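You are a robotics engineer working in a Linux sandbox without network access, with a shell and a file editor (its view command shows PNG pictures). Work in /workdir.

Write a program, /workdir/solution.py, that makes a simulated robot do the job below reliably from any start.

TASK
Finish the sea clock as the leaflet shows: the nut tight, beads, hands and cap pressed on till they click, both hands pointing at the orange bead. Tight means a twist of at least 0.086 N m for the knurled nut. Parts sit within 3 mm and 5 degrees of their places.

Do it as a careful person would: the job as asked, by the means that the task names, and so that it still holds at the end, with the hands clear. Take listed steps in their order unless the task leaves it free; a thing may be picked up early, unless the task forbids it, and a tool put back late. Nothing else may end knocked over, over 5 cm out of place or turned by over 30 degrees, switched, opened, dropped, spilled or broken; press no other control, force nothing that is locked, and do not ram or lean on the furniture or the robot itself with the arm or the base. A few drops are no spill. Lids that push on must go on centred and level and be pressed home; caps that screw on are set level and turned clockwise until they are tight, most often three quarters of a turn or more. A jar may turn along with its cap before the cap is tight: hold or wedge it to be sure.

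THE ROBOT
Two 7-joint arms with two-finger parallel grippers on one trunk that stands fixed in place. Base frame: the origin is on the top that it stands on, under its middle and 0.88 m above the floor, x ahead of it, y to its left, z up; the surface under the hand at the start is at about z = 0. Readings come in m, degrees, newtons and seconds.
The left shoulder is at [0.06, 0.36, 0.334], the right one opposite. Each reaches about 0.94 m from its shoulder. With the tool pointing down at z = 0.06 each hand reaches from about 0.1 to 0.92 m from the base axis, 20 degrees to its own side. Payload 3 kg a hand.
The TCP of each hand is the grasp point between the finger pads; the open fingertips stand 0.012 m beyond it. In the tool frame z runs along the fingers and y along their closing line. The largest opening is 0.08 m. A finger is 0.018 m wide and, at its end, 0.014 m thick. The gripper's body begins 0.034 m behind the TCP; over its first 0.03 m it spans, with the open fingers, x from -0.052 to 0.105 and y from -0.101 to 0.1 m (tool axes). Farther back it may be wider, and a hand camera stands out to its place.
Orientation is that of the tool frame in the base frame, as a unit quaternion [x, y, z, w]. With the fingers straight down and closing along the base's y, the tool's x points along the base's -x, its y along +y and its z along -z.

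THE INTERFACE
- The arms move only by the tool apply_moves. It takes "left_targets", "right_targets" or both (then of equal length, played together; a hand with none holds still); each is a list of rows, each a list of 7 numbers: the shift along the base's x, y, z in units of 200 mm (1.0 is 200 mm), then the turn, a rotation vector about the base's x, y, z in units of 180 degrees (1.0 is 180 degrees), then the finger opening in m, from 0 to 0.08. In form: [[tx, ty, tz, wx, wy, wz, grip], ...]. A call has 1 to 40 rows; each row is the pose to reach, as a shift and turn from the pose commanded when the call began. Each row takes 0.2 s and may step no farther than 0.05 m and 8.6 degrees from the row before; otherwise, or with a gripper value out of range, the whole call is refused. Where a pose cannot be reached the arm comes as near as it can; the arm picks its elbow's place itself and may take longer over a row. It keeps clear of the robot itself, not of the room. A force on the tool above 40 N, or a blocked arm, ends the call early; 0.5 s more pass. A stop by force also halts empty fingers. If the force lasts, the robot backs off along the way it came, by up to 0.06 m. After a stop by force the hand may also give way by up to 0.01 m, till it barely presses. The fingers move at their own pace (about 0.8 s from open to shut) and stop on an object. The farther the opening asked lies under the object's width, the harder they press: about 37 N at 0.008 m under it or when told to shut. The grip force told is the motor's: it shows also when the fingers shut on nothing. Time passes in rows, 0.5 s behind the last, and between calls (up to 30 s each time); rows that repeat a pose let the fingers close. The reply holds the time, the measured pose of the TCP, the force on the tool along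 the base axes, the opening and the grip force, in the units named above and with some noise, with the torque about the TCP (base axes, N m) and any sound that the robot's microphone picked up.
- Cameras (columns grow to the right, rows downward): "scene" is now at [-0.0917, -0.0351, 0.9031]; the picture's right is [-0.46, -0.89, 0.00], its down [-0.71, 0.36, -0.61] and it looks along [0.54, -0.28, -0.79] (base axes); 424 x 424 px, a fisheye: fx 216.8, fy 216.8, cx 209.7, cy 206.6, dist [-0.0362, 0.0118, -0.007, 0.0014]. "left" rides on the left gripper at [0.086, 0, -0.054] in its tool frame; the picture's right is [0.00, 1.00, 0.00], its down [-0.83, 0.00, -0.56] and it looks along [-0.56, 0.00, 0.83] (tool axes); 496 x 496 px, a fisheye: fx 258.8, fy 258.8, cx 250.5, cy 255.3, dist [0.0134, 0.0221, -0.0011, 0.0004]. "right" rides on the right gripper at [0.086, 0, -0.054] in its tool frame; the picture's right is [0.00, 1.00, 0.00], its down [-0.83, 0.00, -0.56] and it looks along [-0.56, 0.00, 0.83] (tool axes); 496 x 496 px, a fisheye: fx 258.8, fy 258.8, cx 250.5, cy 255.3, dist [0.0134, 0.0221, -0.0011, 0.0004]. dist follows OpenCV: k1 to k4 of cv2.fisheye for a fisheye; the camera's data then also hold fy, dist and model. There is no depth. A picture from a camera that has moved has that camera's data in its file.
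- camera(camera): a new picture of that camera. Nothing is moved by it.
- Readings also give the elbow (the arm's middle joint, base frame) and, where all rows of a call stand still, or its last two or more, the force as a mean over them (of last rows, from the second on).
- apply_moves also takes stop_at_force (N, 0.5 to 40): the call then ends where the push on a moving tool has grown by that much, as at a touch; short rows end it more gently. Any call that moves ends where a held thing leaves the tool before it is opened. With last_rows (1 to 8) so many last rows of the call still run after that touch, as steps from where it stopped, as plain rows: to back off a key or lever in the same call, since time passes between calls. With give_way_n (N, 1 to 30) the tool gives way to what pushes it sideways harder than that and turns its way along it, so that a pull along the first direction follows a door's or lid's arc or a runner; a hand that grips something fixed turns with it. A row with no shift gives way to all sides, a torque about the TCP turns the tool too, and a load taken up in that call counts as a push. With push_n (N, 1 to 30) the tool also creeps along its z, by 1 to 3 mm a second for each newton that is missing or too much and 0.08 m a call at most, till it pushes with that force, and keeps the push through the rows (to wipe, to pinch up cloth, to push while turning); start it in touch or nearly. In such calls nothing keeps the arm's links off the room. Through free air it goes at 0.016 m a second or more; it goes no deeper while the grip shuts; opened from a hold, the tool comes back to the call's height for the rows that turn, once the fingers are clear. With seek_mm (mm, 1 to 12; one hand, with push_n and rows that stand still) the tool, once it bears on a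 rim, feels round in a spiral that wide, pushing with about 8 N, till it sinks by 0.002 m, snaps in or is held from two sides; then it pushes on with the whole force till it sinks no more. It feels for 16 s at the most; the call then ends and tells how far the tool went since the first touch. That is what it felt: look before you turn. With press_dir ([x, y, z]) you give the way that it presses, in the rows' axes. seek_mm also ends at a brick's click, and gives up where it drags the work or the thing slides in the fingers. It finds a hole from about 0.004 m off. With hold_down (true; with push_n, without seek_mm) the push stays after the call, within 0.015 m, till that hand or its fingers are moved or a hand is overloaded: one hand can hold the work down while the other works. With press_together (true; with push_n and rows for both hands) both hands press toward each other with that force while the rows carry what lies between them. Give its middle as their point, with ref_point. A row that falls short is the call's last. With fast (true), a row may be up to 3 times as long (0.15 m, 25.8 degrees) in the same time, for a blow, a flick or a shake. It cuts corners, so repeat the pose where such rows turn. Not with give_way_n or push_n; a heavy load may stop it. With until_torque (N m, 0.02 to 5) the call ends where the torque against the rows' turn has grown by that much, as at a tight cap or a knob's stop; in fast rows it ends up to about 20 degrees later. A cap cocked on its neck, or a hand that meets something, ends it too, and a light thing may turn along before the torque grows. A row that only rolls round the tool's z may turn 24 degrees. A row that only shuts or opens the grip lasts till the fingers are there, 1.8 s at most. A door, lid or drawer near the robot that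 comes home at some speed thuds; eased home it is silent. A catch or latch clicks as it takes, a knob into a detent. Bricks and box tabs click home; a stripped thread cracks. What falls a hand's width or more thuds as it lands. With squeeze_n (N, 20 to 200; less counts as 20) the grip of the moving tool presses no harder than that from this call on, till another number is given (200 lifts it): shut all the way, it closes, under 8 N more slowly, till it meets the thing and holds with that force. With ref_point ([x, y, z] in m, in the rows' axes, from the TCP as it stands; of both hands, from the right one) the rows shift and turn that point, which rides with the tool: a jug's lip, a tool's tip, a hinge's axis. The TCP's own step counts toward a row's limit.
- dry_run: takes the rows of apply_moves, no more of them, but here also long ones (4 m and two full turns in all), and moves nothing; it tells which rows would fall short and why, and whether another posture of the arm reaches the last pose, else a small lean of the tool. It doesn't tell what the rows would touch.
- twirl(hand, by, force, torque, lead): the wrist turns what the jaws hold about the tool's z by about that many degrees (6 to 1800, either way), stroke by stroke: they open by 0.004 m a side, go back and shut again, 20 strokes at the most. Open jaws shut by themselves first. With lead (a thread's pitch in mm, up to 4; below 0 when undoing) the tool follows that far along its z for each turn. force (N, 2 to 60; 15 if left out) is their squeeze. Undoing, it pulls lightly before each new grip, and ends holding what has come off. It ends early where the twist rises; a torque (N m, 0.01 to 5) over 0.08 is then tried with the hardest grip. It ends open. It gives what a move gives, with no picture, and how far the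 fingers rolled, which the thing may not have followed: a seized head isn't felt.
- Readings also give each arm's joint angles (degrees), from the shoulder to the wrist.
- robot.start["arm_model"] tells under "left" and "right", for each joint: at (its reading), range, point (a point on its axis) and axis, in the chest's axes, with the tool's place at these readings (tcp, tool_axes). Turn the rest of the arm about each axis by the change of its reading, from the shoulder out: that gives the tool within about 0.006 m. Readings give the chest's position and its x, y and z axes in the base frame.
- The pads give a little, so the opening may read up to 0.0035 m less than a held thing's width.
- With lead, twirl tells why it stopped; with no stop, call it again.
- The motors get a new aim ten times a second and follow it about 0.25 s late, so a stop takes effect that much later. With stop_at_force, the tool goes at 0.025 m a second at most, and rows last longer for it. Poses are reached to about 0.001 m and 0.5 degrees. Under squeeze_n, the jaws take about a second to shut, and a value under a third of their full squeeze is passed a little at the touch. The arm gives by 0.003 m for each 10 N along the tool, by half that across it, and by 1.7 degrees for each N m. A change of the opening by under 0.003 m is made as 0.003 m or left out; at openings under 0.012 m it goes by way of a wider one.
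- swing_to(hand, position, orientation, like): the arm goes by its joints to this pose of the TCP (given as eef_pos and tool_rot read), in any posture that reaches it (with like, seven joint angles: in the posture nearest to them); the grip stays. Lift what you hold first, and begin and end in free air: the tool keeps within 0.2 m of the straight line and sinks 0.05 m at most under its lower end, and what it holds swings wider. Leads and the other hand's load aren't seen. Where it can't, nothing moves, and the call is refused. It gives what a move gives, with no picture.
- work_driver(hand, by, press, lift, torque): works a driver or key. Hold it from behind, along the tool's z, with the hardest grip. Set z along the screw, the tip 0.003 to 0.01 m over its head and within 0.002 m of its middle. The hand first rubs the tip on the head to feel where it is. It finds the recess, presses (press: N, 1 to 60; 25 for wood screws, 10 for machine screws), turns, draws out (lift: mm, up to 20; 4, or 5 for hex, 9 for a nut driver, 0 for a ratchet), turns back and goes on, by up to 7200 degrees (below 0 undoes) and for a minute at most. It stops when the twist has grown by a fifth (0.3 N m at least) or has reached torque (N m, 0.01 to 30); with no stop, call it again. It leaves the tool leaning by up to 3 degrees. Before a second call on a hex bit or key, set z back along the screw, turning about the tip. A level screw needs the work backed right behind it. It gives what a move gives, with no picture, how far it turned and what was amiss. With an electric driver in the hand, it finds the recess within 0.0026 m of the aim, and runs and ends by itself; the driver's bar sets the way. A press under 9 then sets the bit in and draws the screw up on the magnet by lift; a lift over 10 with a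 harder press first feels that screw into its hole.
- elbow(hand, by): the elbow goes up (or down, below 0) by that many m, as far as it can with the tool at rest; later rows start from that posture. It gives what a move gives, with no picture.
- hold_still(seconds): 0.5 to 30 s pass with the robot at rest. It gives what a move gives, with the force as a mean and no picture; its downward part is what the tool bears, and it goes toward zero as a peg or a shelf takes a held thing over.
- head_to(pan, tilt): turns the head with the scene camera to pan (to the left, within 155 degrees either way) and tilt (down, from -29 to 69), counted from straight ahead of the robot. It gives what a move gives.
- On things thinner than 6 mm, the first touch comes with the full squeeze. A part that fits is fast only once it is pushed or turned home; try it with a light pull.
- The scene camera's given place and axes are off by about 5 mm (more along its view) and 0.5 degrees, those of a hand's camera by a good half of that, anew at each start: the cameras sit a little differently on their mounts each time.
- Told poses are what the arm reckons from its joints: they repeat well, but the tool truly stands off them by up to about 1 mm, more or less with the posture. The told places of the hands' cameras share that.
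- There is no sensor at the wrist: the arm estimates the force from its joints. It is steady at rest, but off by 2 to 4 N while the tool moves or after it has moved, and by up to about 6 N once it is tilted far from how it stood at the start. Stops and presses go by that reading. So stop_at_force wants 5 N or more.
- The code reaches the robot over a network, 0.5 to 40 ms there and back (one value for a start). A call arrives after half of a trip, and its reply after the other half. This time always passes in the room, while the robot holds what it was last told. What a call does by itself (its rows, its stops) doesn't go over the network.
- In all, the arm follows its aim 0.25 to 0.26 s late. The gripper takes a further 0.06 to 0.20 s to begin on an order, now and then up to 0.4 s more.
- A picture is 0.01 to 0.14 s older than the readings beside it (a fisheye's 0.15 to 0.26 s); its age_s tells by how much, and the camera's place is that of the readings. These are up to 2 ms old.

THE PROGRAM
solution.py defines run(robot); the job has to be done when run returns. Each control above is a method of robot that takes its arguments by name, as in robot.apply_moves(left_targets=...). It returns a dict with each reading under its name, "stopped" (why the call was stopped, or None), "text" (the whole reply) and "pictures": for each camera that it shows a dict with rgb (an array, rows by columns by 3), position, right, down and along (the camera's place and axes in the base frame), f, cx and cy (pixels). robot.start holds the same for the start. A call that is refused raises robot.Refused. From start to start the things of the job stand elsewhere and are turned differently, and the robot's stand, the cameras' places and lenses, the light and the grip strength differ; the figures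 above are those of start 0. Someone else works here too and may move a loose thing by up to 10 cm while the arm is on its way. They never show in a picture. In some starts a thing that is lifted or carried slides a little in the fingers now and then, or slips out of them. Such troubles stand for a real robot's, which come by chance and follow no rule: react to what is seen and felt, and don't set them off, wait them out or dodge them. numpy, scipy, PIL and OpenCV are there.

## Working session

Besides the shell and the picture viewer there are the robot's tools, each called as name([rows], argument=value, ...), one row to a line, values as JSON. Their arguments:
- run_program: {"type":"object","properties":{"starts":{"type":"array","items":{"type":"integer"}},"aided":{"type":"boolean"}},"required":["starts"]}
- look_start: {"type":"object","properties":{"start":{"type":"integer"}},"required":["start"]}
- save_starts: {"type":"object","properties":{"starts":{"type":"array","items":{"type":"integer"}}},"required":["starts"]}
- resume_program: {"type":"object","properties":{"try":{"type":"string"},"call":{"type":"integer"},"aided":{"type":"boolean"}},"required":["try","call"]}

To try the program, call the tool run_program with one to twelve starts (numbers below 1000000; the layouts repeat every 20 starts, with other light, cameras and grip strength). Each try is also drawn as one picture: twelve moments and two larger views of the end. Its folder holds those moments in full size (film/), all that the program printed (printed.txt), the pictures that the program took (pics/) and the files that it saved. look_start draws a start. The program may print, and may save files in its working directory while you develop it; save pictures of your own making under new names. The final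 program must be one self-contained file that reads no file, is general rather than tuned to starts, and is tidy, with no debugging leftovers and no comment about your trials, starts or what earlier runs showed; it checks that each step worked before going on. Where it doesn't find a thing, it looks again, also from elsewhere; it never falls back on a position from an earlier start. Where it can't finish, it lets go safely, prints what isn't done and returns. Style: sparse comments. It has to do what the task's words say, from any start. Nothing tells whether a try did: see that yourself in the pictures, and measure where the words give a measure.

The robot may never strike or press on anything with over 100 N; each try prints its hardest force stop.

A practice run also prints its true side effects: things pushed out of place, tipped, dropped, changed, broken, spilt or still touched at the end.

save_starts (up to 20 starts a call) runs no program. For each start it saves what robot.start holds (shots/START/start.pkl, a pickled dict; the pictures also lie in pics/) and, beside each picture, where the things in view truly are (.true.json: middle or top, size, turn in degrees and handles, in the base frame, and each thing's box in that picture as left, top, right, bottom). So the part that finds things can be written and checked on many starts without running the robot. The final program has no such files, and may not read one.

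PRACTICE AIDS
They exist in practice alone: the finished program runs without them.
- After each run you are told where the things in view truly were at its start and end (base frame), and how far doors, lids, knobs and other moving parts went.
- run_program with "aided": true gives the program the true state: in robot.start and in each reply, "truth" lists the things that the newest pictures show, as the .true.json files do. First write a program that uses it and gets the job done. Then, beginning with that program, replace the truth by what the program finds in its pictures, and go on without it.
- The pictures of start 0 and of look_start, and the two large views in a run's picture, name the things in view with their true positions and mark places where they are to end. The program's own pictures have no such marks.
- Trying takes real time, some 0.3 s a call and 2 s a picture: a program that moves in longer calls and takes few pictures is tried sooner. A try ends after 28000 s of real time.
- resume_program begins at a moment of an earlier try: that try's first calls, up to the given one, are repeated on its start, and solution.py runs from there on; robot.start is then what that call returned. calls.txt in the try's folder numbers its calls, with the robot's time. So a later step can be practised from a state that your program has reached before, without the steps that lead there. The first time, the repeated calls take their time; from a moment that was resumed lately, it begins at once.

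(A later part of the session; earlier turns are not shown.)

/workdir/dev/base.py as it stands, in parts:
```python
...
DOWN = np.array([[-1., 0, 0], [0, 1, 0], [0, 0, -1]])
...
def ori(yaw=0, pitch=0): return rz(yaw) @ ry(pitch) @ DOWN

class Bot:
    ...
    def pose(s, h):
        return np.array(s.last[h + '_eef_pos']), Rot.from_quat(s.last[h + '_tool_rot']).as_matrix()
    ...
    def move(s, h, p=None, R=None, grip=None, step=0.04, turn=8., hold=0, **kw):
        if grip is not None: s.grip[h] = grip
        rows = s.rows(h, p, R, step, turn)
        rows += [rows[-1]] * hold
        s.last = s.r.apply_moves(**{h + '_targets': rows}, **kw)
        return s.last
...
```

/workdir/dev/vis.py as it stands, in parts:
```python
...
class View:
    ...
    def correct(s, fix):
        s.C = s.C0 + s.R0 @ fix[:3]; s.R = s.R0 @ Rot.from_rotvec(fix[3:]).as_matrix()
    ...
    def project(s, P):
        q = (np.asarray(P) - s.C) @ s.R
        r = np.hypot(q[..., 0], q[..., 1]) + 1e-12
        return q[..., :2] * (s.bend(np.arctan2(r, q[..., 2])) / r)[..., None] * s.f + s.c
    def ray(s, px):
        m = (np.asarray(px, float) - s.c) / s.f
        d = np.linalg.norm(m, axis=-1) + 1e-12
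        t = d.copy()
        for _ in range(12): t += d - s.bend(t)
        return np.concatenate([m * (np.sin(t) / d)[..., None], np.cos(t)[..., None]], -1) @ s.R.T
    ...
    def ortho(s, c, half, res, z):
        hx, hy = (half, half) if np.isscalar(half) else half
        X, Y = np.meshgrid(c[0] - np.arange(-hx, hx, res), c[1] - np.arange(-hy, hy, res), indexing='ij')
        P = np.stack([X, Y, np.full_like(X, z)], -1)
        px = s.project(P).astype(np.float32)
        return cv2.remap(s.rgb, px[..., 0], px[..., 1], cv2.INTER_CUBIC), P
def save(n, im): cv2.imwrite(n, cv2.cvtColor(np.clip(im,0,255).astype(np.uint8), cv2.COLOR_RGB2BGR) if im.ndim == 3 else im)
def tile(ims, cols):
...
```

View /tmp/a.png

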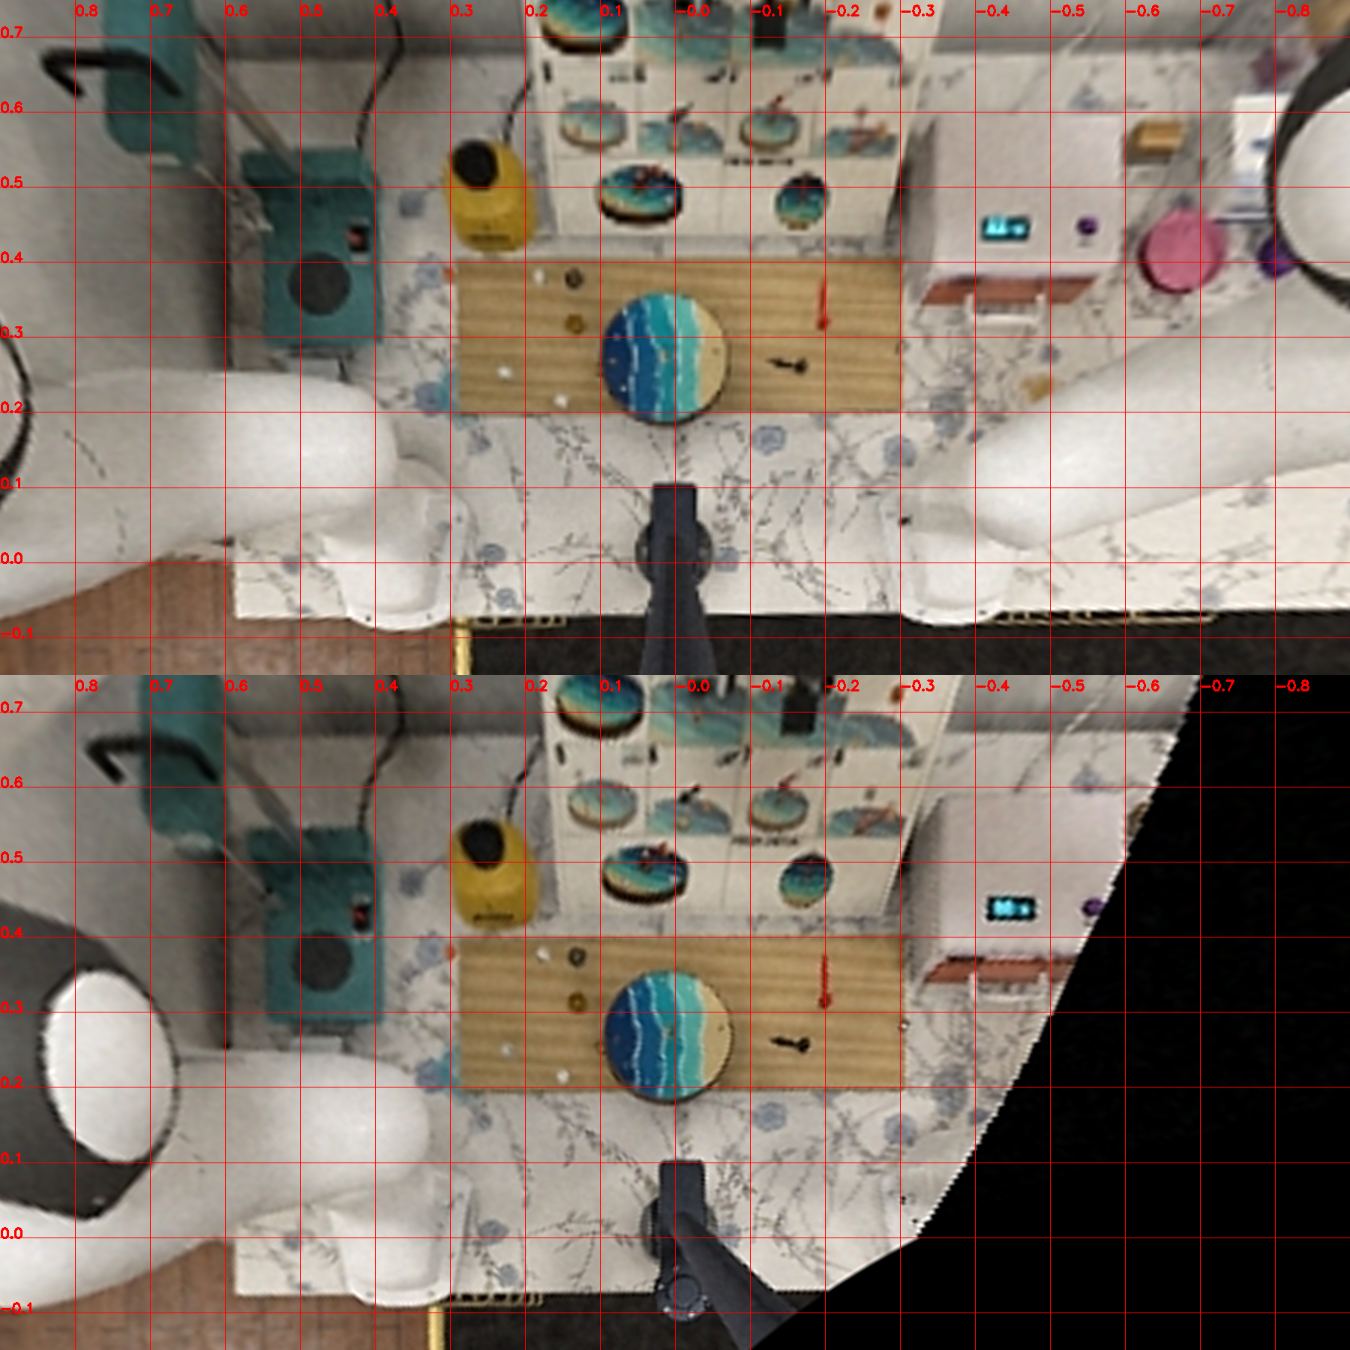

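```bash
cd /workdir && cat > dev/ba1.py <<'EOF'
import sys,time; sys.path.insert(0,'/workdir/dev')
from vis import *
L=pickle.load(open('/workdir/runs/005_start0/views.pkl','rb'))
sift=cv2.SIFT_create(contrastThreshold=0.02)
def feats(v,c):
    im,P=v.ortho(c,0.16,0.0005,0.02)
    g=cv2.cvtColor(im,cv2.COLOR_RGB2GRAY)
    kp,de=sift.detectAndCompute(g,None)
    xy=np.array([k.pt for k in kp])-0.25
    W=np.column_stack([c[0]+0.16-xy[:,1]*0.0005,c[1]+0.16-xy[:,0]*0.0005,np.full(len(xy),0.02)])
    return v.project(W),de,W
def gaps(va,vb,pa,pb):
    a,b=va.ray(pa),vb.ray(pb)
    n=np.cross(a,b); n/=np.linalg.norm(n,axis=1)[:,None]
    return n@(vb.C-va.C)
for h in ('right','left'):
    V=[View(v) for v in L if v['hand']==h and v['tag']=='']
    F=[feats(v,(0.25,0.0)) for v in V]
    M=[]
    for i in range(len(V)):
        for j in range(i):
            if np.linalg.norm(V[i].C-V[j].C)<0.02: continue
            ms=cv2.BFMatcher().knnMatch(F[i][1],F[j][1],k=2)
            ms=[(a.queryIdx,a.trainIdx) for a,b in ms if a.distance<0.7*b.distance and np.linalg.norm(F[i][2][a.queryIdx]-F[j][2][a.trainIdx])<0.04]
            if len(ms)>8:
                ms=np.array(ms); M.append((i,j,F[i][0][ms[:,0]],F[j][0][ms[:,1]]))
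    print(h,len(M),sum(len(m[2]) for m in M))
    def res(x,sub=None):
        for k,v in enumerate(V):
            v.correct(x[:6])
            if len(x)>6: v.C=v.C+x[6+6*k:9+6*k]; v.R=Rot.from_rotvec(x[9+6*k:12+6*k]).as_matrix()@v.R
        r=[gaps(V[i],V[j],a,b)/0.0001 for i,j,a,b in M if sub is None or (i in sub and j in sub)]
        if len(x)>6: r.append((x[6:].reshape(-1,6)/[3e-4,3e-4,3e-4,1e-3,1e-3,1e-3]).ravel()*0.5)
        return np.concatenate(r)
    for sub in (None,[0,1,2,3,4,5,6],[8,9,10,11,12,13,14,15],[2,6,9,10,14],[0,2,10]):
        s=least_squares(res,np.zeros(6),loss='soft_l1',x_scale=1e-3,args=(sub,))
        s=least_squares(res,s.x,loss='cauchy',x_scale=1e-3,args=(sub,))
        print(sub,np.round(s.x[:3]*1000,2),np.round(np.degrees(s.x[3:]),3),'med gap mm',np.median(np.abs(s.fun))*0.1)
        if sub is None: x0=s.x
    s=least_squares(res,np.r_[x0,np.zeros(6*len(V))],loss='cauchy',x_scale=1e-3,max_nfev=12)
    print('free',np.round(s.x[:3]*1000,2),np.round(np.degrees(s.x[3:6]),3),'med gap mm',np.median(np.abs(s.fun))*0.1)
    print(np.round(s.x[6:].reshape(-1,6)*[1e3,1e3,1e3,57.3,57.3,57.3],2))
    np.save(f'/workdir/dev/fix0_{h}.npy',x0)
EOF
time python3 dev/ba1.py
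```

```text
right 118 14952
None [3.5  0.56 2.23] [-0.054  0.048 -0.274] med gap mm 0.2284669876223493
[0, 1, 2, 3, 4, 5, 6] [3.42 0.26 2.49] [-0.059  0.024 -0.255] med gap mm 0.16121893517512764
[8, 9, 10, 11, 12, 13, 14, 15] [3.53 0.84 2.38] [-0.034  0.073 -0.283] med gap mm 0.20549092497999313
[2, 6, 9, 10, 14] [ 0.22 40.45 93.97] [-106.055  -49.718  119.618] med gap mm 0.07904568594243
[0, 2, 10] [3.53 0.4  2.7 ] [-0.042  0.048 -0.152] med gap mm 0.13536479106664373
free [ 2.73 10.27 12.16] [-0.074  0.079 -0.264] med gap mm 0.08645300867217952
[[-6.710e+00 -1.100e-01 -1.703e+01 -0.000e+00  3.000e-02 -1.000e-02]
 [-2.810e+00  1.200e-01 -7.690e+00 -1.000e-02 -2.000e-02 -2.000e-02]
 [ 2.660e+00  2.200e-01  1.400e+00 -3.000e-02 -1.000e-02 -1.000e-02]
 [-6.430e+00 -9.280e+00  1.790e+00 -1.000e-01  9.000e-02  0.000e+00]
 [-6.220e+00  9.000e+00  1.460e+00  5.000e-02  2.000e-02 -4.000e-02]
 [ 1.186e+01  1.400e-01  1.450e+00 -4.000e-02 -2.000e-02  2.000e-02]
 [ 2.250e+00 -1.280e+00  1.600e+00 -1.000e-02  4.000e-02 -5.000e-02]
 [ 7.300e-01 -1.830e+00  2.000e+00  9.000e-02  1.000e-02  4.000e-02]
 [ 2.980e+00 -1.200e-01  1.850e+00 -2.000e-02  2.000e-02  9.000e-02]
 [ 2.420e+00  1.140e+00  1.630e+00  4.000e-02 -0.000e+00  5.000e-02]
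 [ 6.000e-01  2.000e+00  1.680e+00  2.000e-02 -1.000e-02  3.000e-02]
 [-3.800e-01  1.270e+00  1.280e+00  5.000e-02  3.000e-02  2.000e-02]
 [-1.130e+00 -2.800e-01  1.190e+00 -8.000e-02  2.000e-02  6.000e-02]
 [ 7.400e-01 -1.260e+00  1.350e+00 -2.000e-02 -1.000e-02 -1.100e-01]
 [-8.500e-01  1.000e-02  1.580e+00  2.000e-02  0.000e+00 -9.000e-02]
 [-3.200e-01  7.000e-02 -1.300e+00  5.000e-02 -1.200e-01  2.000e-02]]
left 118 19870
None [-2.16 -1.85  4.39] [ 0.173 -0.012  0.138] med gap mm 0.21319762094897446
[0, 1, 2, 3, 4, 5, 6] [-2.22 -1.92  4.11] [ 0.167 -0.039  0.116] med gap mm 0.1836308651131253
[8, 9, 10, 11, 12, 13, 14, 15] [-1.94 -1.19  6.03] [ 0.127 -0.077  0.233] med gap mm 0.15333471067639684
[2, 6, 9, 10, 14] [-1.03 23.66 57.61] [ 0.225  0.14  -0.159] med gap mm 0.11211532133222589
[0, 2, 10] [-2.49 -1.38  3.82] [ 0.3    0.126 -0.017] med gap mm 0.1165492304982727
free [-0.65 29.79 34.68] [0.164 0.003 0.11 ] med gap mm 0.037516130248824914
[[-2.006e+01  3.000e-02 -5.295e+01  1.000e-02  4.000e-02 -7.000e-02]
 [-8.530e+00 -1.900e-01 -2.368e+01 -5.000e-02  1.000e-02  0.000e+00]
 [ 8.910e+00 -3.800e-01  5.190e+00 -1.000e-02  2.000e-02 -3.000e-02]
 [-2.028e+01 -2.872e+01  5.160e+00  1.000e-02  2.000e-02 -3.000e-02]
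 [-2.010e+01  2.899e+01  5.410e+00  7.000e-02  2.000e-02 -5.000e-02]
 [ 3.789e+01  4.000e-02  5.020e+00 -4.000e-02 -2.000e-02  2.000e-02]
 [ 7.730e+00  5.050e+00  5.510e+00  5.000e-02  2.000e-02  1.000e-02]
 [ 3.130e+00  6.410e+00  5.060e+00 -2.000e-02 -2.000e-02  3.000e-02]
 [ 8.510e+00  8.000e-02  5.190e+00 -3.000e-02  0.000e+00 -4.000e-02]
 [ 7.360e+00 -4.190e+00  5.100e+00 -1.000e-02 -0.000e+00 -1.000e-02]
 [ 2.760e+00 -5.710e+00  5.230e+00  1.000e-02 -1.000e-02  3.000e-02]
 [-1.920e+00 -3.550e+00  5.050e+00 -5.000e-02  3.000e-02  4.000e-02]
 [-3.880e+00  2.100e-01  4.900e+00  1.000e-02  6.000e-02 -1.000e-02]
 [ 2.470e+00  3.710e+00  4.750e+00  4.000e-02 -3.000e-02  7.000e-02]
 [-2.350e+00  9.000e-02  4.950e+00 -0.000e+00  3.000e-02  3.000e-02]
 [-1.520e+00 -2.200e-01 -2.910e+00 -1.000e-02 -7.000e-02  2.000e-02]]
real	1m22.864s
user	1m42.119s
sys	0m0.662s
```

```bash
cd /workdir && python3 - <<'EOF'
s=open('dev/ba1.py').read()
s=s.replace("""    n=np.cross(a,b); n/=np.linalg.norm(n,axis=1)[:,None]
    return n@(vb.C-va.C)""","""    t=vb.C-va.C
    ta,tb=np.cross(t,a),np.cross(t,b)
    return np.sum(ta*b,1)/np.sqrt(np.sum(ta*ta+tb*tb,1))*0.1""")
s=s.replace("M.append((i,j,F[i][0][ms[:,0]],F[j][0][ms[:,1]]))","ms=ms[np.random.permutation(len(ms))[:50]]; M.append((i,j,F[i][0][ms[:,0]],F[j][0][ms[:,1]]))")
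s=s.replace("    print(np.round(s.x[6:]","    np.set_printoptions(suppress=True); print(np.round(s.x[6:]")
open('dev/ba1.py','w').write(s)
EOF
time python3 dev/ba1.py
cat > dev/ex4.py <<'EOF'
def run(robot):
    b = Bot(robot)
    h = 'left'
    b.move('right', [0.3, -0.4, 0.35])
    b.move(h, [0.3, 0.15, 0.3], ori())
    P = np.array([0.3, 0.1, 0.15]); b.move(h, P, ori(), hold=2)
    def rep(tag, P):
        p, R = b.pose(h)
        print(tag, b.last['t'], np.round((p - P) * 1000, 1), np.round(Rot.from_matrix(R @ DOWN.T).as_rotvec(degrees=True), 2), b.last[h + '_force'], b.last[h + '_ft_torque'])
    cmd = P.copy()
    rep('arrive', cmd)
    for k in range(3):
        b.last = robot.hold_still(seconds=1); rep('still', cmd)
    def rel(d, n=1, hold=1, **kw):
        nonlocal cmd
        d = np.array(d) / 1000
        rows = [list(d * k / n / 0.2) + [0, 0, 0, 0.08] for k in range(1, n + 1)]
        b.last = robot.apply_moves(left_targets=rows + [rows[-1]] * hold, **kw); cmd = cmd + d
        rep(str(d * 1000) + str(kw), cmd)
    for d in ([0,0,0],[0.2, 0, 0], [0.2, 0, 0], [0.2, 0, 0], [-0.5, 0, 0], [0, 0.5, 0], [0, 0.5, 0], [0, -1, 0], [0, 0, -1], [0, 0, -2], [0, 0, -2], [0, 0, -4], [0, 0, -4], [0, 0, -8], [0, 0, -8], [0, 0, 16], [0, 0, -16], [0, 0, 30], [0, 0, -30], [0, 0, 30]):
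        rel(d)
    for k in range(3):
        rel([0, 0, -10], 10); rel([0, 0, 10], 10)
    for k in range(2):
        rel([0, 0, -10], 5, 0, stop_at_force=8); rel([0, 0, 10], 5, 0, stop_at_force=8)
EOF
cat dev/base.py dev/ex4.py > solution.py
```

```text
right 118 5756
None [3.53 0.43 2.27] [-0.058  0.041 -0.293] med gap mm 0.09518933062818696
[0, 1, 2, 3, 4, 5, 6] [3.33 0.35 2.51] [-0.027  0.036 -0.302] med gap mm 0.07010870162468509
[8, 9, 10, 11, 12, 13, 14, 15] [3.63 0.42 2.15] [-0.087  0.049 -0.212] med gap mm 0.09149700066030891
[2, 6, 9, 10, 14] [2.87 3.49 9.34] [-0.209  0.17  -0.377] med gap mm 0.05988902369583378
[0, 2, 10] [3.62 0.03 2.63] [-0.092  0.01  -0.084] med gap mm 0.04238741477545425
free [3.4  0.36 2.27] [-0.086  0.085 -0.277] med gap mm 0.043176937584790166
[[-0.23 -0.12 -0.16 -0.02  0.02 -0.02]
 [-0.08  0.17  0.1  -0.02 -0.03 -0.03]
 [-0.14  0.17 -0.27 -0.04 -0.02 -0.02]
 [ 0.09 -0.03  0.29 -0.09  0.08  0.01]
 [ 0.06 -0.16 -0.04  0.03  0.01 -0.04]
 [-0.1   0.1   0.01 -0.04 -0.02  0.03]
 [-0.05 -0.05  0.03  0.01  0.02 -0.05]
 [-0.12  0.12  0.49  0.09  0.    0.03]
 [ 0.16 -0.18  0.4  -0.02  0.01  0.07]
 [ 0.24 -0.15  0.16  0.01 -0.01  0.05]
 [-0.16  0.08  0.06  0.01 -0.01  0.03]
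 [ 0.16 -0.07 -0.37  0.05  0.02  0.02]
 [-0.02 -0.1  -0.31 -0.07  0.01  0.06]
 [-0.13  0.04 -0.1  -0.04 -0.01 -0.11]
 [ 0.22  0.17  0.11  0.02 -0.01 -0.08]
 [ 0.13  0.   -0.27  0.07 -0.1   0.01]]
left 118 5830
None [-2.24 -2.07  4.41] [0.16  0.01  0.125] med gap mm 0.08421426000731475
[0, 1, 2, 3, 4, 5, 6] [-2.13 -2.13  4.21] [ 0.116 -0.066  0.16 ] med gap mm 0.0673355958408687
[8, 9, 10, 11, 12, 13, 14, 15] [-2.16 -1.32  5.45] [ 0.151 -0.007  0.129] med gap mm 0.06844242215221895
[2, 6, 9, 10, 14] [ -2.36 -16.51 -27.13] [ 0.175 -0.083  0.214] med gap mm 0.054913043270892525
[0, 2, 10] [-2.43 -1.46  4.01] [0.284 0.105 0.018] med gap mm 0.04084503292015802
free [-2.3  -1.87  4.48] [0.157 0.032 0.073] med gap mm 0.03704915993592189
[[-0.27 -0.14  0.14  0.01 -0.03 -0.07]
 [-0.03  0.01  0.15 -0.04  0.03  0.  ]
 [-0.15 -0.17 -0.   -0.01  0.01 -0.03]
 [-0.28 -0.06 -0.06 -0.    0.03 -0.03]
 [-0.08  0.25 -0.1   0.05  0.01 -0.05]
 [-0.12  0.2   0.12 -0.04 -0.02  0.03]
 [ 0.   -0.04 -0.12  0.06  0.02  0.02]
 [ 0.23  0.18  0.18 -0.02 -0.02  0.03]
 [ 0.08  0.14  0.04 -0.02 -0.01 -0.03]
 [ 0.36  0.21 -0.08 -0.03 -0.02 -0.01]
 [ 0.05 -0.14 -0.13  0.03 -0.01  0.03]
 [-0.03  0.19  0.   -0.04  0.    0.03]
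 [ 0.04 -0.15 -0.33 -0.    0.02 -0.02]
 [-0.1  -0.19  0.13  0.06  0.    0.07]
 [ 0.21 -0.13 -0.31 -0.01  0.03  0.03]
 [ 0.14 -0.1   0.33  0.02 -0.08  0.02]]
real	1m4.200s
user	1m14.434s
sys	0m0.541s
```

run_program(starts=[0])

```text
start 0: the program ran to its end; ended at 51 s after 36 calls; force stops 0; side effects: none; picture: runs/007_start0/film.png
truly, at the start (base frame, m): clock face middle [0.269, 0.004, 0.041], turned 94.0 degrees; washer middle [0.353, 0.125, 0.019], turned -90.0 degrees; knurled nut middle [0.297, 0.125, 0.014], turned -90.0 degrees; short hand middle [0.219, -0.153, 0.014], turned 10.0 degrees; long hand middle [0.278, -0.203, 0.014], turned -169.0 degrees; spindle cap middle [0.245, -0.267, 0.015], turned -25.0 degrees; orange hour bead middle [0.351, 0.289, 0.009], turned 3.0 degrees; white hour bead middle [0.361, 0.162, 0.015], turned 25.0 degrees; white hour bead middle [0.2, 0.234, 0.015], turned 41.0 degrees; white hour bead middle [0.213, 0.196, 0.015], turned 82.0 degrees; resin stirrer head middle [0.396, 0.45, 0.299], slid to 0.0 (shut 0.0, open 0.11); resin stirrer paddle middle [0.348, 0.45, 0.184], turned to 0.0 degrees (shut 0.0, open 360.0); sea clock leaflet middle [0.515, -0.078, 0.133], turned -91.0 degrees; paint shaker rubber cup middle [0.453, 0.23, 0.082], slid to -0.0 (shut 0.0, open 0.004); ink bottle middle [0.567, -0.252, 0.578], turned -100.0 degrees; ink bottle middle [0.569, -0.303, 0.578], turned -58.0 degrees
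truly, at the end (base frame, m): clock face middle [0.269, 0.004, 0.041], turned 94.0 degrees; washer middle [0.353, 0.125, 0.019], turned -90.0 degrees; knurled nut middle [0.297, 0.125, 0.014], turned -90.0 degrees; short hand middle [0.219, -0.153, 0.014], turned 10.0 degrees; long hand middle [0.278, -0.203, 0.014], turned -169.0 degrees; spindle cap middle [0.245, -0.267, 0.015], turned -25.0 degrees; orange hour bead middle [0.351, 0.289, 0.009], turned 3.0 degrees; white hour bead middle [0.361, 0.162, 0.015], turned 25.0 degrees; white hour bead middle [0.2, 0.234, 0.015], turned 41.0 degrees; white hour bead middle [0.213, 0.196, 0.015], turned 82.0 degrees; clock making board middle [0.285, -0.01, 0.011], turned -90.0 degrees; paint shaker rubber cup middle [0.453, 0.23, 0.082], slid to -0.0 (shut 0.0, open 0.004); paint shaker middle [0.453, 0.23, 0.035], turned -90.0 degrees; ultraviolet lamp start button middle [0.368, -0.485, 0.1], slid to -0.0 (shut 0.0, open 0.003); sea clock leaflet middle [0.515, -0.078, 0.133], turned -91.0 degrees; ultraviolet lamp middle [0.418, -0.42, 0.048], turned -90.0 degrees
truly, parts that move: resin stirrer head slides from 0 (shut) to 110 (open) mm: 0 at the start, 0 to 0 on the way, 0 at the end; resin stirrer paddle turns from 0 (shut) to 360 (open) degrees: 0 at the start, 0 to 0 on the way, 0 at the end; paint shaker rubber cup slides from 0 (shut) to 4 (open) mm: -0 at the start, -0 to -0 on the way, -0 at the end; ultraviolet lamp start button slides from 0 (shut) to 3 (open) mm: -0 at the start, -0 to -0 on the way, -0 at the end; resin stirrer power switch turns from 0 (shut) to 40 (open) degrees: -0 at the start, -0 to -0 on the way, -0 at the end
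[0.7 0.4 0.9] [-0.34  0.    0.  ] [1.1, -1.0, -1.2] [0.04, 0.38, -0.08]
[0.  0.5 0. ]{} 16.2 [ 0.7 -0.1  0.9] [-0.34  0.    0.  ] [1.1, -1.0, -1.2] [0.05, 0.38, -0.08]
[0.  0.5 0. ]{} 17.1 [ 0.7 -0.6  0.9] [-0.34  0.    0.  ] [1.1, -1.0, -1.2] [0.05, 0.39, -0.08]
[ 0. -1.  0.]{} 18.0 [0.7 0.4 0.9] [-0.34  0.    0.  ] [1.1, -1.1, -1.3] [0.06, 0.38, -0.09]
[ 0.  0. -1.]{} 18.9 [0.8 0.2 0.7] [-0.34  0.    0.  ] [0.9, -0.5, -0.6] [-0.05, 0.17, -0.03]
[ 0.  0. -2.]{} 19.9 [0.9 0.1 0.7] [-0.34  0.    0.  ] [0.4, -0.6, -0.2] [-0.11, 0.31, 0.16]
[ 0.  0. -2.]{} 20.8 [0.6 0.1 0.5] [-0.34  0.    0.  ] [1.8, -0.9, 0.1] [0.05, 0.19, -0.11]
[ 0.  0. -4.]{} 21.7 [0.8 0.1 1.2] [-0.34  0.    0.  ] [1.6, -2.5, 0.2] [0.07, 0.22, 0.02]
[ 0.  0. -4.]{} 22.6 [ 1.  -0.1  0.3] [-0.34  0.    0.  ] [0.9, -2.0, 0.8] [0.0, 0.12, -0.01]
[ 0.  0. -8.]{} 23.5 [0.8 0.1 0.4] [-0.34  0.    0.  ] [2.1, -0.6, 0.2] [0.01, 0.26, 0.08]
[ 0.  0. -8.]{} 24.4 [ 0.8 -0.4  0.9] [-0.34  0.    0.  ] [1.4, -2.0, -0.6] [0.06, 0.26, -0.09]
[ 0.  0. 16.]{} 25.4 [0.8 0.  0.1] [-0.34  0.    0.  ] [2.9, -0.5, -2.1] [-0.06, 0.4, -0.15]
[  0.   0. -16.]{} 26.3 [ 0.7 -0.3  0.6] [-0.34  0.    0.  ] [2.1, -2.3, -1.7] [0.15, 0.31, 0.08]
[ 0.  0. 30.]{} 27.2 [0.3 0.5 0.4] [-0.34  0.    0.  ] [1.9, -1.9, -0.7] [0.07, 0.18, -0.14]
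[  0.   0. -30.]{} 28.1 [0.8 0.1 0.7] [-0.34  0.   -0.11] [0.8, -0.9, -0.7] [-0.05, 0.19, 0.0]
[ 0.  0. 30.]{} 29.0 [0.6 0.2 0.1] [-0.34  0.    0.  ] [2.0, -2.2, -2.1] [0.18, 0.3, -0.11]
[  0.   0. -10.]{} 31.8 [ 0.2 -0.4  0.9] [-0.34  0.    0.  ] [1.9, -0.4, -0.9] [-0.17, 0.19, -0.02]
[ 0.  0. 10.]{} 34.5 [0.3 0.1 0.2] [-0.34  0.    0.  ] [1.5, -0.2, -3.4] [-0.15, 0.16, 0.07]
[  0.   0. -10.]{} 37.2 [0.3 0.3 0.7] [-0.34  0.    0.  ] [2.2, -1.8, -1.1] [0.03, 0.37, -0.11]
[ 0.  0. 10.]{} 39.9 [0.  0.2 0.1] [-0.34  0.    0.  ] [1.9, -0.9, -1.6] [-0.06, 0.32, 0.0]
[  0.   0. -10.]{} 42.6 [ 0.2 -0.3  0.7] [-0.34  0.    0.  ] [1.2, -0.5, -1.1] [-0.12, 0.26, 0.05]
[ 0.  0. 10.]{} 45.4 [0.5 0.2 0. ] [-0.34  0.    0.  ] [0.0, -2.4, -3.2] [0.22, 0.09, -0.04]
[  0.   0. -10.]{'stop_at_force': 8} 46.9 [ 0.5 -0.1  0.9] [-0.34  0.   -0.11] [2.3, -0.5, 0.3] [0.0, 0.28, 0.06]
[ 0.  0. 10.]{'stop_at_force': 8} 48.4 [0.5 0.6 0.7] [-0.34  0.   -0.11] [1.0, -0.9, -1.9] [0.0, 0.09, -0.05]
[  0.   0. -10.]{'stop_at_force': 8} 49.9 [0.7 0.3 0.4] [-0.34  0.   -0.11] [1.2, -2.4, -0.2] [0.13, 0.13, 0.12]
[ 0.  0. 10.]{'stop_at_force': 8} 51.4 [0.4 0.  0.6] [-0.34  0.   -0.11] [0.6, -1.9, -3.4] [0.06, 0.08, -0.16]
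```

```bash
cd /workdir; cat $(ls -d runs/* | tail -1)/printed.txt
```

```text
arrive 6.1 [0.8 0.4 0.9] [-0.34  0.    0.  ] [1.1, -0.9, -1.2] [0.04, 0.39, -0.08]
still 7.6 [0.8 0.4 0.9] [-0.34  0.    0.  ] [1.1, -1.0, -1.2] [0.04, 0.38, -0.08]
still 9.2 [0.8 0.4 0.9] [-0.34  0.    0.  ] [1.2, -1.1, -1.2] [0.05, 0.39, -0.08]
still 10.7 [0.8 0.4 0.9] [-0.34  0.    0.  ] [1.1, -1.0, -1.3] [0.04, 0.38, -0.08]
[0. 0. 0.]{} 11.6 [0.8 0.4 0.9] [-0.34  0.    0.  ] [1.0, -1.0, -1.3] [0.04, 0.38, -0.08]
[0.2 0.  0. ]{} 12.5 [0.6 0.4 0.9] [-0.34  0.    0.  ] [1.2, -0.9, -1.2] [0.04, 0.39, -0.08]
[0.2 0.  0. ]{} 13.4 [0.4 0.4 0.9] [-0.34  0.    0.  ] [1.1, -1.0, -1.2] [0.04, 0.39, -0.08]
[0.2 0.  0. ]{} 14.3 [0.2 0.4 0.9] [-0.34  0.    0.  ] [1.1, -1.1, -1.2] [0.05, 0.38, -0.08]
[-0.5  0.   0. ]{} 15.3 [0.7 0.4 0.9] [-0.34  0.    0.  ] [1.1, -1.0, -1.2] [0.04, 0.38, -0.08]
[0.  0.5 0. ]{} 16.2 [ 0.7 -0.1  0.9] [-0.34  0.    0.  ] [1.1, -1.0, -1.2] [0.05, 0.38, -0.08]
[0.  0.5 0. ]{} 17.1 [ 0.7 -0.6  0.9] [-0.34  0.    0.  ] [1.1, -1.0, -1.2] [0.05, 0.39, -0.08]
[ 0. -1.  0.]{} 18.0 [0.7 0.4 0.9] [-0.34  0.    0.  ] [1.1, -1.1, -1.3] [0.06, 0.38, -0.09]
[ 0.  0. -1.]{} 18.9 [0.8 0.2 0.7] [-0.34  0.    0.  ] [0.9, -0.5, -0.6] [-0.05, 0.17, -0.03]
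[ 0.  0. -2.]{} 19.9 [0.9 0.1 0.7] [-0.34  0.    0.  ] [0.4, -0.6, -0.2] [-0.11, 0.31, 0.16]
[ 0.  0. -2.]{} 20.8 [0.6 0.1 0.5] [-0.34  0.    0.  ] [1.8, -0.9, 0.1] [0.05, 0.19, -0.11]
[ 0.  0. -4.]{} 21.7 [0.8 0.1 1.2] [-0.34  0.    0.  ] [1.6, -2.5, 0.2] [0.07, 0.22, 0.02]
[ 0.  0. -4.]{} 22.6 [ 1.  -0.1  0.3] [-0.34  0.    0.  ] [0.9, -2.0, 0.8] [0.0, 0.12, -0.01]
[ 0.  0. -8.]{} 23.5 [0.8 0.1 0.4] [-0.34  0.    0.  ] [2.1, -0.6, 0.2] [0.01, 0.26, 0.08]
[ 0.  0. -8.]{} 24.4 [ 0.8 -0.4  0.9] [-0.34  0.    0.  ] [1.4, -2.0, -0.6] [0.06, 0.26, -0.09]
[ 0.  0. 16.]{} 25.4 [0.8 0.  0.1] [-0.34  0.    0.  ] [2.9, -0.5, -2.1] [-0.06, 0.4, -0.15]
[  0.   0. -16.]{} 26.3 [ 0.7 -0.3  0.6] [-0.34  0.    0.  ] [2.1, -2.3, -1.7] [0.15, 0.31, 0.08]
[ 0.  0. 30.]{} 27.2 [0.3 0.5 0.4] [-0.34  0.    0.  ] [1.9, -1.9, -0.7] [0.07, 0.18, -0.14]
[  0.   0. -30.]{} 28.1 [0.8 0.1 0.7] [-0.34  0.   -0.11] [0.8, -0.9, -0.7] [-0.05, 0.19, 0.0]
[ 0.  0. 30.]{} 29.0 [0.6 0.2 0.1] [-0.34  0.    0.  ] [2.0, -2.2, -2.1] [0.18, 0.3, -0.11]
[  0.   0. -10.]{} 31.8 [ 0.2 -0.4  0.9] [-0.34  0.    0.  ] [1.9, -0.4, -0.9] [-0.17, 0.19, -0.02]
[ 0.  0. 10.]{} 34.5 [0.3 0.1 0.2] [-0.34  0.    0.  ] [1.5, -0.2, -3.4] [-0.15, 0.16, 0.07]
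[  0.   0. -10.]{} 37.2 [0.3 0.3 0.7] [-0.34  0.    0.  ] [2.2, -1.8, -1.1] [0.03, 0.37, -0.11]
[ 0.  0. 10.]{} 39.9 [0.  0.2 0.1] [-0.34  0.    0.  ] [1.9, -0.9, -1.6] [-0.06, 0.32, 0.0]
[  0.   0. -10.]{} 42.6 [ 0.2 -0.3  0.7] [-0.34  0.    0.  ] [1.2, -0.5, -1.1] [-0.12, 0.26, 0.05]
[ 0.  0. 10.]{} 45.4 [0.5 0.2 0. ] [-0.34  0.    0.  ] [0.0, -2.4, -3.2] [0.22, 0.09, -0.04]
[  0.   0. -10.]{'stop_at_force': 8} 46.9 [ 0.5 -0.1  0.9] [-0.34  0.   -0.11] [2.3, -0.5, 0.3] [0.0, 0.28, 0.06]
[ 0.  0. 10.]{'stop_at_force': 8} 48.4 [0.5 0.6 0.7] [-0.34  0.   -0.11] [1.0, -0.9, -1.9] [0.0, 0.09, -0.05]
[  0.   0. -10.]{'stop_at_force': 8} 49.9 [0.7 0.3 0.4] [-0.34  0.   -0.11] [1.2, -2.4, -0.2] [0.13, 0.13, 0.12]
[ 0.  0. 10.]{'stop_at_force': 8} 51.4 [0.4 0.  0.6] [-0.34  0.   -0.11] [0.6, -1.9, -3.4] [0.06, 0.08, -0.16]
```

```bash
cd /workdir && cat > /tmp/t.py <<'EOF'
import sys; sys.path.insert(0,'/workdir/dev')
from vis import *
L=pickle.load(open('/workdir/runs/005_start0/views.pkl','rb'))
fix=np.load('/workdir/dev/fix0_right.npy')
V=[View(v,fix) for v in L if v['hand']=='right' and v['tag']=='']
def side(v,c,hw,z0,z1,res):
    d=np.array([c[0]-v.C[0],c[1]-v.C[1],0]); d/=np.linalg.norm(d); u=np.array([d[1],-d[0],0])
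    Z,U=np.meshgrid(np.arange(z1,z0,-res),np.arange(-hw,hw,res),indexing='ij')
    P=np.array([c[0],c[1],0])+U[...,None]*u+Z[...,None]*np.array([0,0,1.])
    px=v.project(P).astype(np.float32)
    im=cv2.remap(v.rgb,px[...,0],px[...,1],cv2.INTER_CUBIC)
    im=(255*(im/255.)**0.7).astype(np.uint8)
    for z in np.arange(np.ceil(z0*200)/200,z1,0.005):
        r=int((z1-z)/res); cv2.line(im,(0,r),(20,r),(255,0,0),1); cv2.putText(im,'%d'%round(z*1000),(22,r+4),0,0.4,(255,0,0),1)
    for x in np.arange(-0.01,0.0101,0.002):
        r=int((x+hw)/res); cv2.line(im,(r,0),(r,10),(255,0,0),1)
    return im
ims=[side(V[k],(0.269,0.004),0.012,0.02,0.08,0.0001) for k in (2,5,6,7,10,12,15)]
# ortho of face at candidate heights
o=[]
for z in (0.029,0.031,0.033):
    a,_=V[2].ortho((0.269,0.004),0.09,0.00032,z); b,_=V[12].ortho((0.269,0.004),0.09,0.00032,z)
    o.append(a//2+b//2)
save('/tmp/a.png',tile([tile(ims,7),tile(o,3)],1))
EOF
python3 /tmp/t.py
```

```text
(no output)
```

View /tmp/a.png

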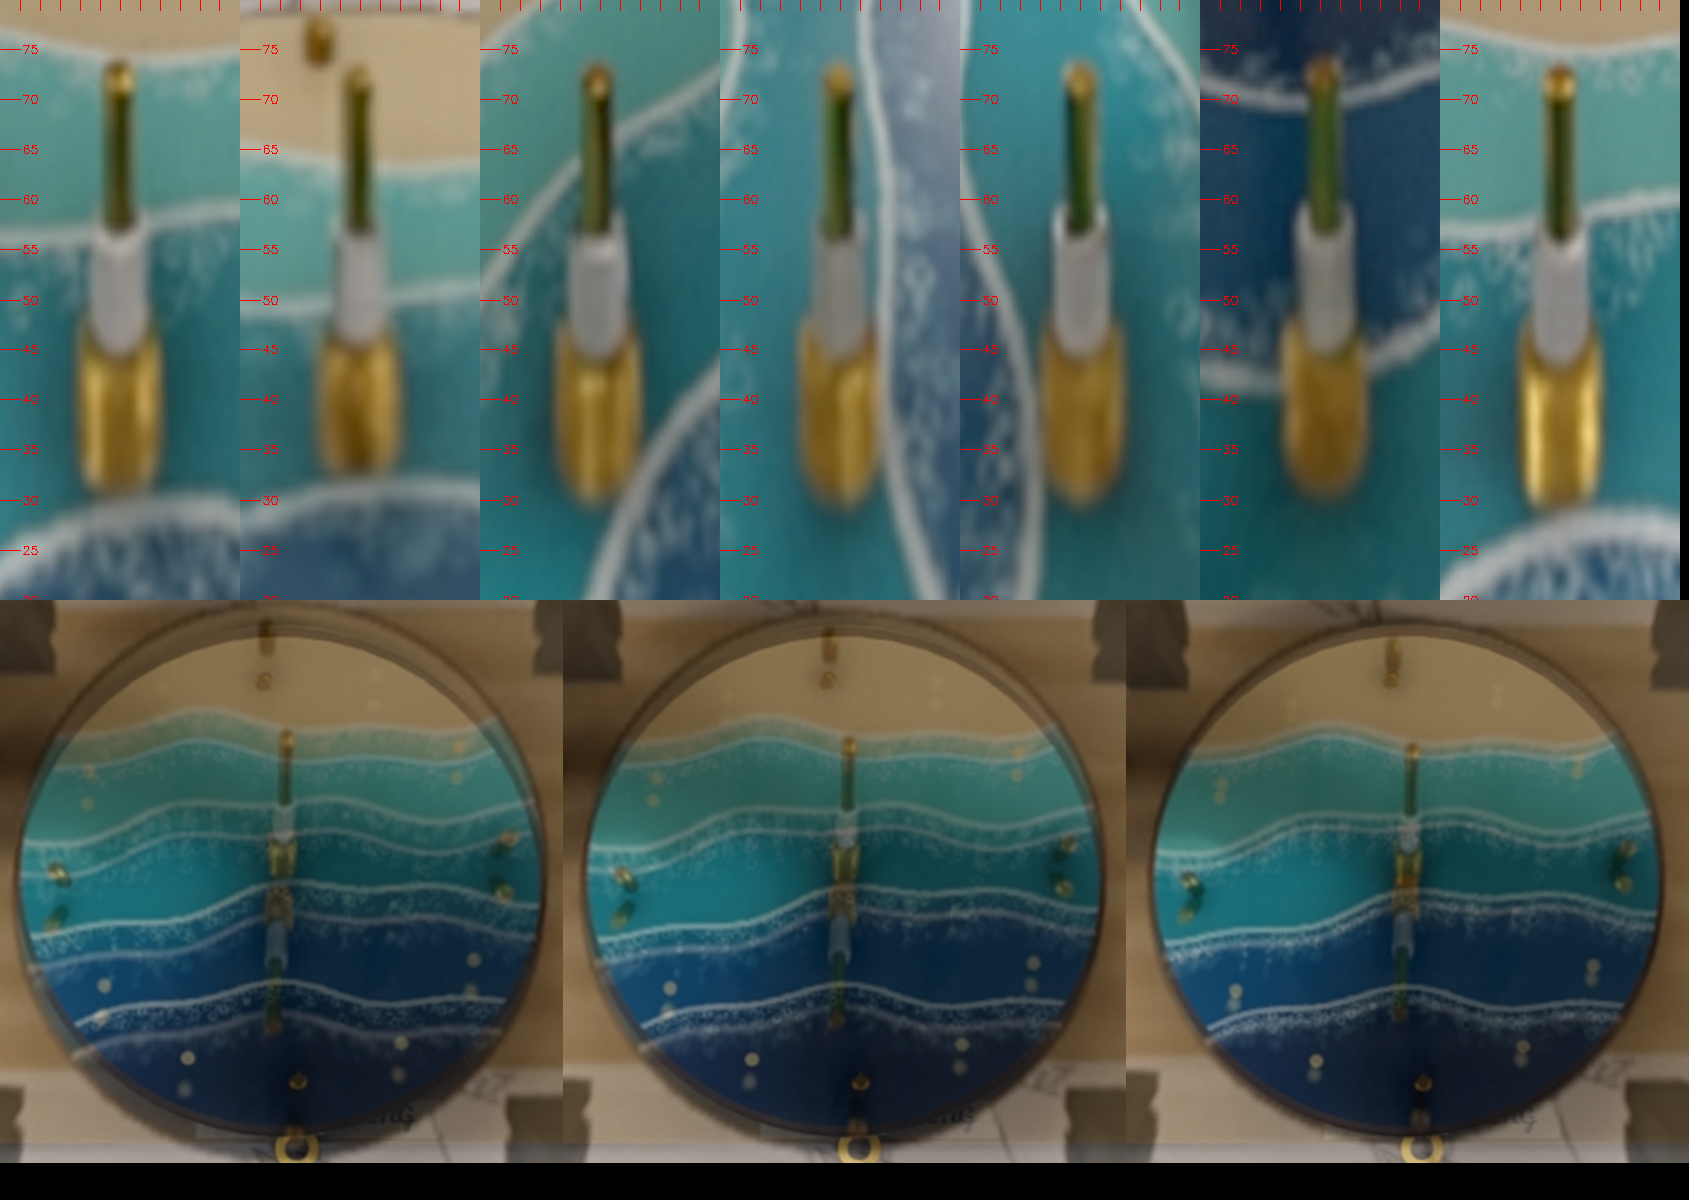

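```bash
cd /workdir && cat > /tmp/t.py <<'EOF'
import sys; sys.path.insert(0,'/workdir/dev')
from vis import *
from scipy.ndimage import map_coordinates, gaussian_filter
L=pickle.load(open('/workdir/runs/005_start0/views.pkl','rb'))
out=[]
for h in ('right','left'):
    fix=np.load(f'/workdir/dev/fix0_{h}.npy')
    V=[View(v,fix) for v in L if v['hand']==h and v['tag']=='']
    best=[]
    for z in np.arange(0.033,0.0365,0.00025):
        O=np.array([v.ortho((0.269,0.004),0.05,0.0004,z)[0].astype(float).mean(2) for v in V])
        O=O-gaussian_filter(O,(0,4,4))
        best.append((round(z,5),round(np.median(O,0).std(),3)))
    print(h,best)
    z=max(best,key=lambda b:b[1])[0]
    O=np.array([v.ortho((0.269,0.004),0.095,0.0002,z)[0] for v in V])
    m=np.median(O,0); out.append(255*(m/255)**0.7)
    np.save(f'/tmp/face_{h}.npy',m)
save('/tmp/a.png',tile(out,2))
EOF
python3 /tmp/t.py
```

```text
right [(np.float64(0.033), np.float64(5.817)), (np.float64(0.03325), np.float64(6.179)), (np.float64(0.0335), np.float64(6.527)), (np.float64(0.03375), np.float64(6.869)), (np.float64(0.034), np.float64(7.188)), (np.float64(0.03425), np.float64(7.464)), (np.float64(0.0345), np.float64(7.713)), (np.float64(0.03475), np.float64(7.916)), (np.float64(0.035), np.float64(8.058)), (np.float64(0.03525), np.float64(8.131)), (np.float64(0.0355), np.float64(8.141)), (np.float64(0.03575), np.float64(8.085)), (np.float64(0.036), np.float64(7.999)), (np.float64(0.03625), np.float64(7.848))]
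left [(np.float64(0.033), np.float64(7.229)), (np.float64(0.03325), np.float64(7.83)), (np.float64(0.0335), np.float64(8.399)), (np.float64(0.03375), np.float64(8.903)), (np.float64(0.034), np.float64(9.342)), (np.float64(0.03425), np.float64(9.717)), (np.float64(0.0345), np.float64(10.049)), (np.float64(0.03475), np.float64(10.326)), (np.float64(0.035), np.float64(10.523)), (np.float64(0.03525), np.float64(10.626)), (np.float64(0.0355), np.float64(10.594)), (np.float64(0.03575), np.float64(10.436)), (np.float64(0.036), np.float64(10.118)), (np.float64(0.03625), np.float64(9.676))]
```

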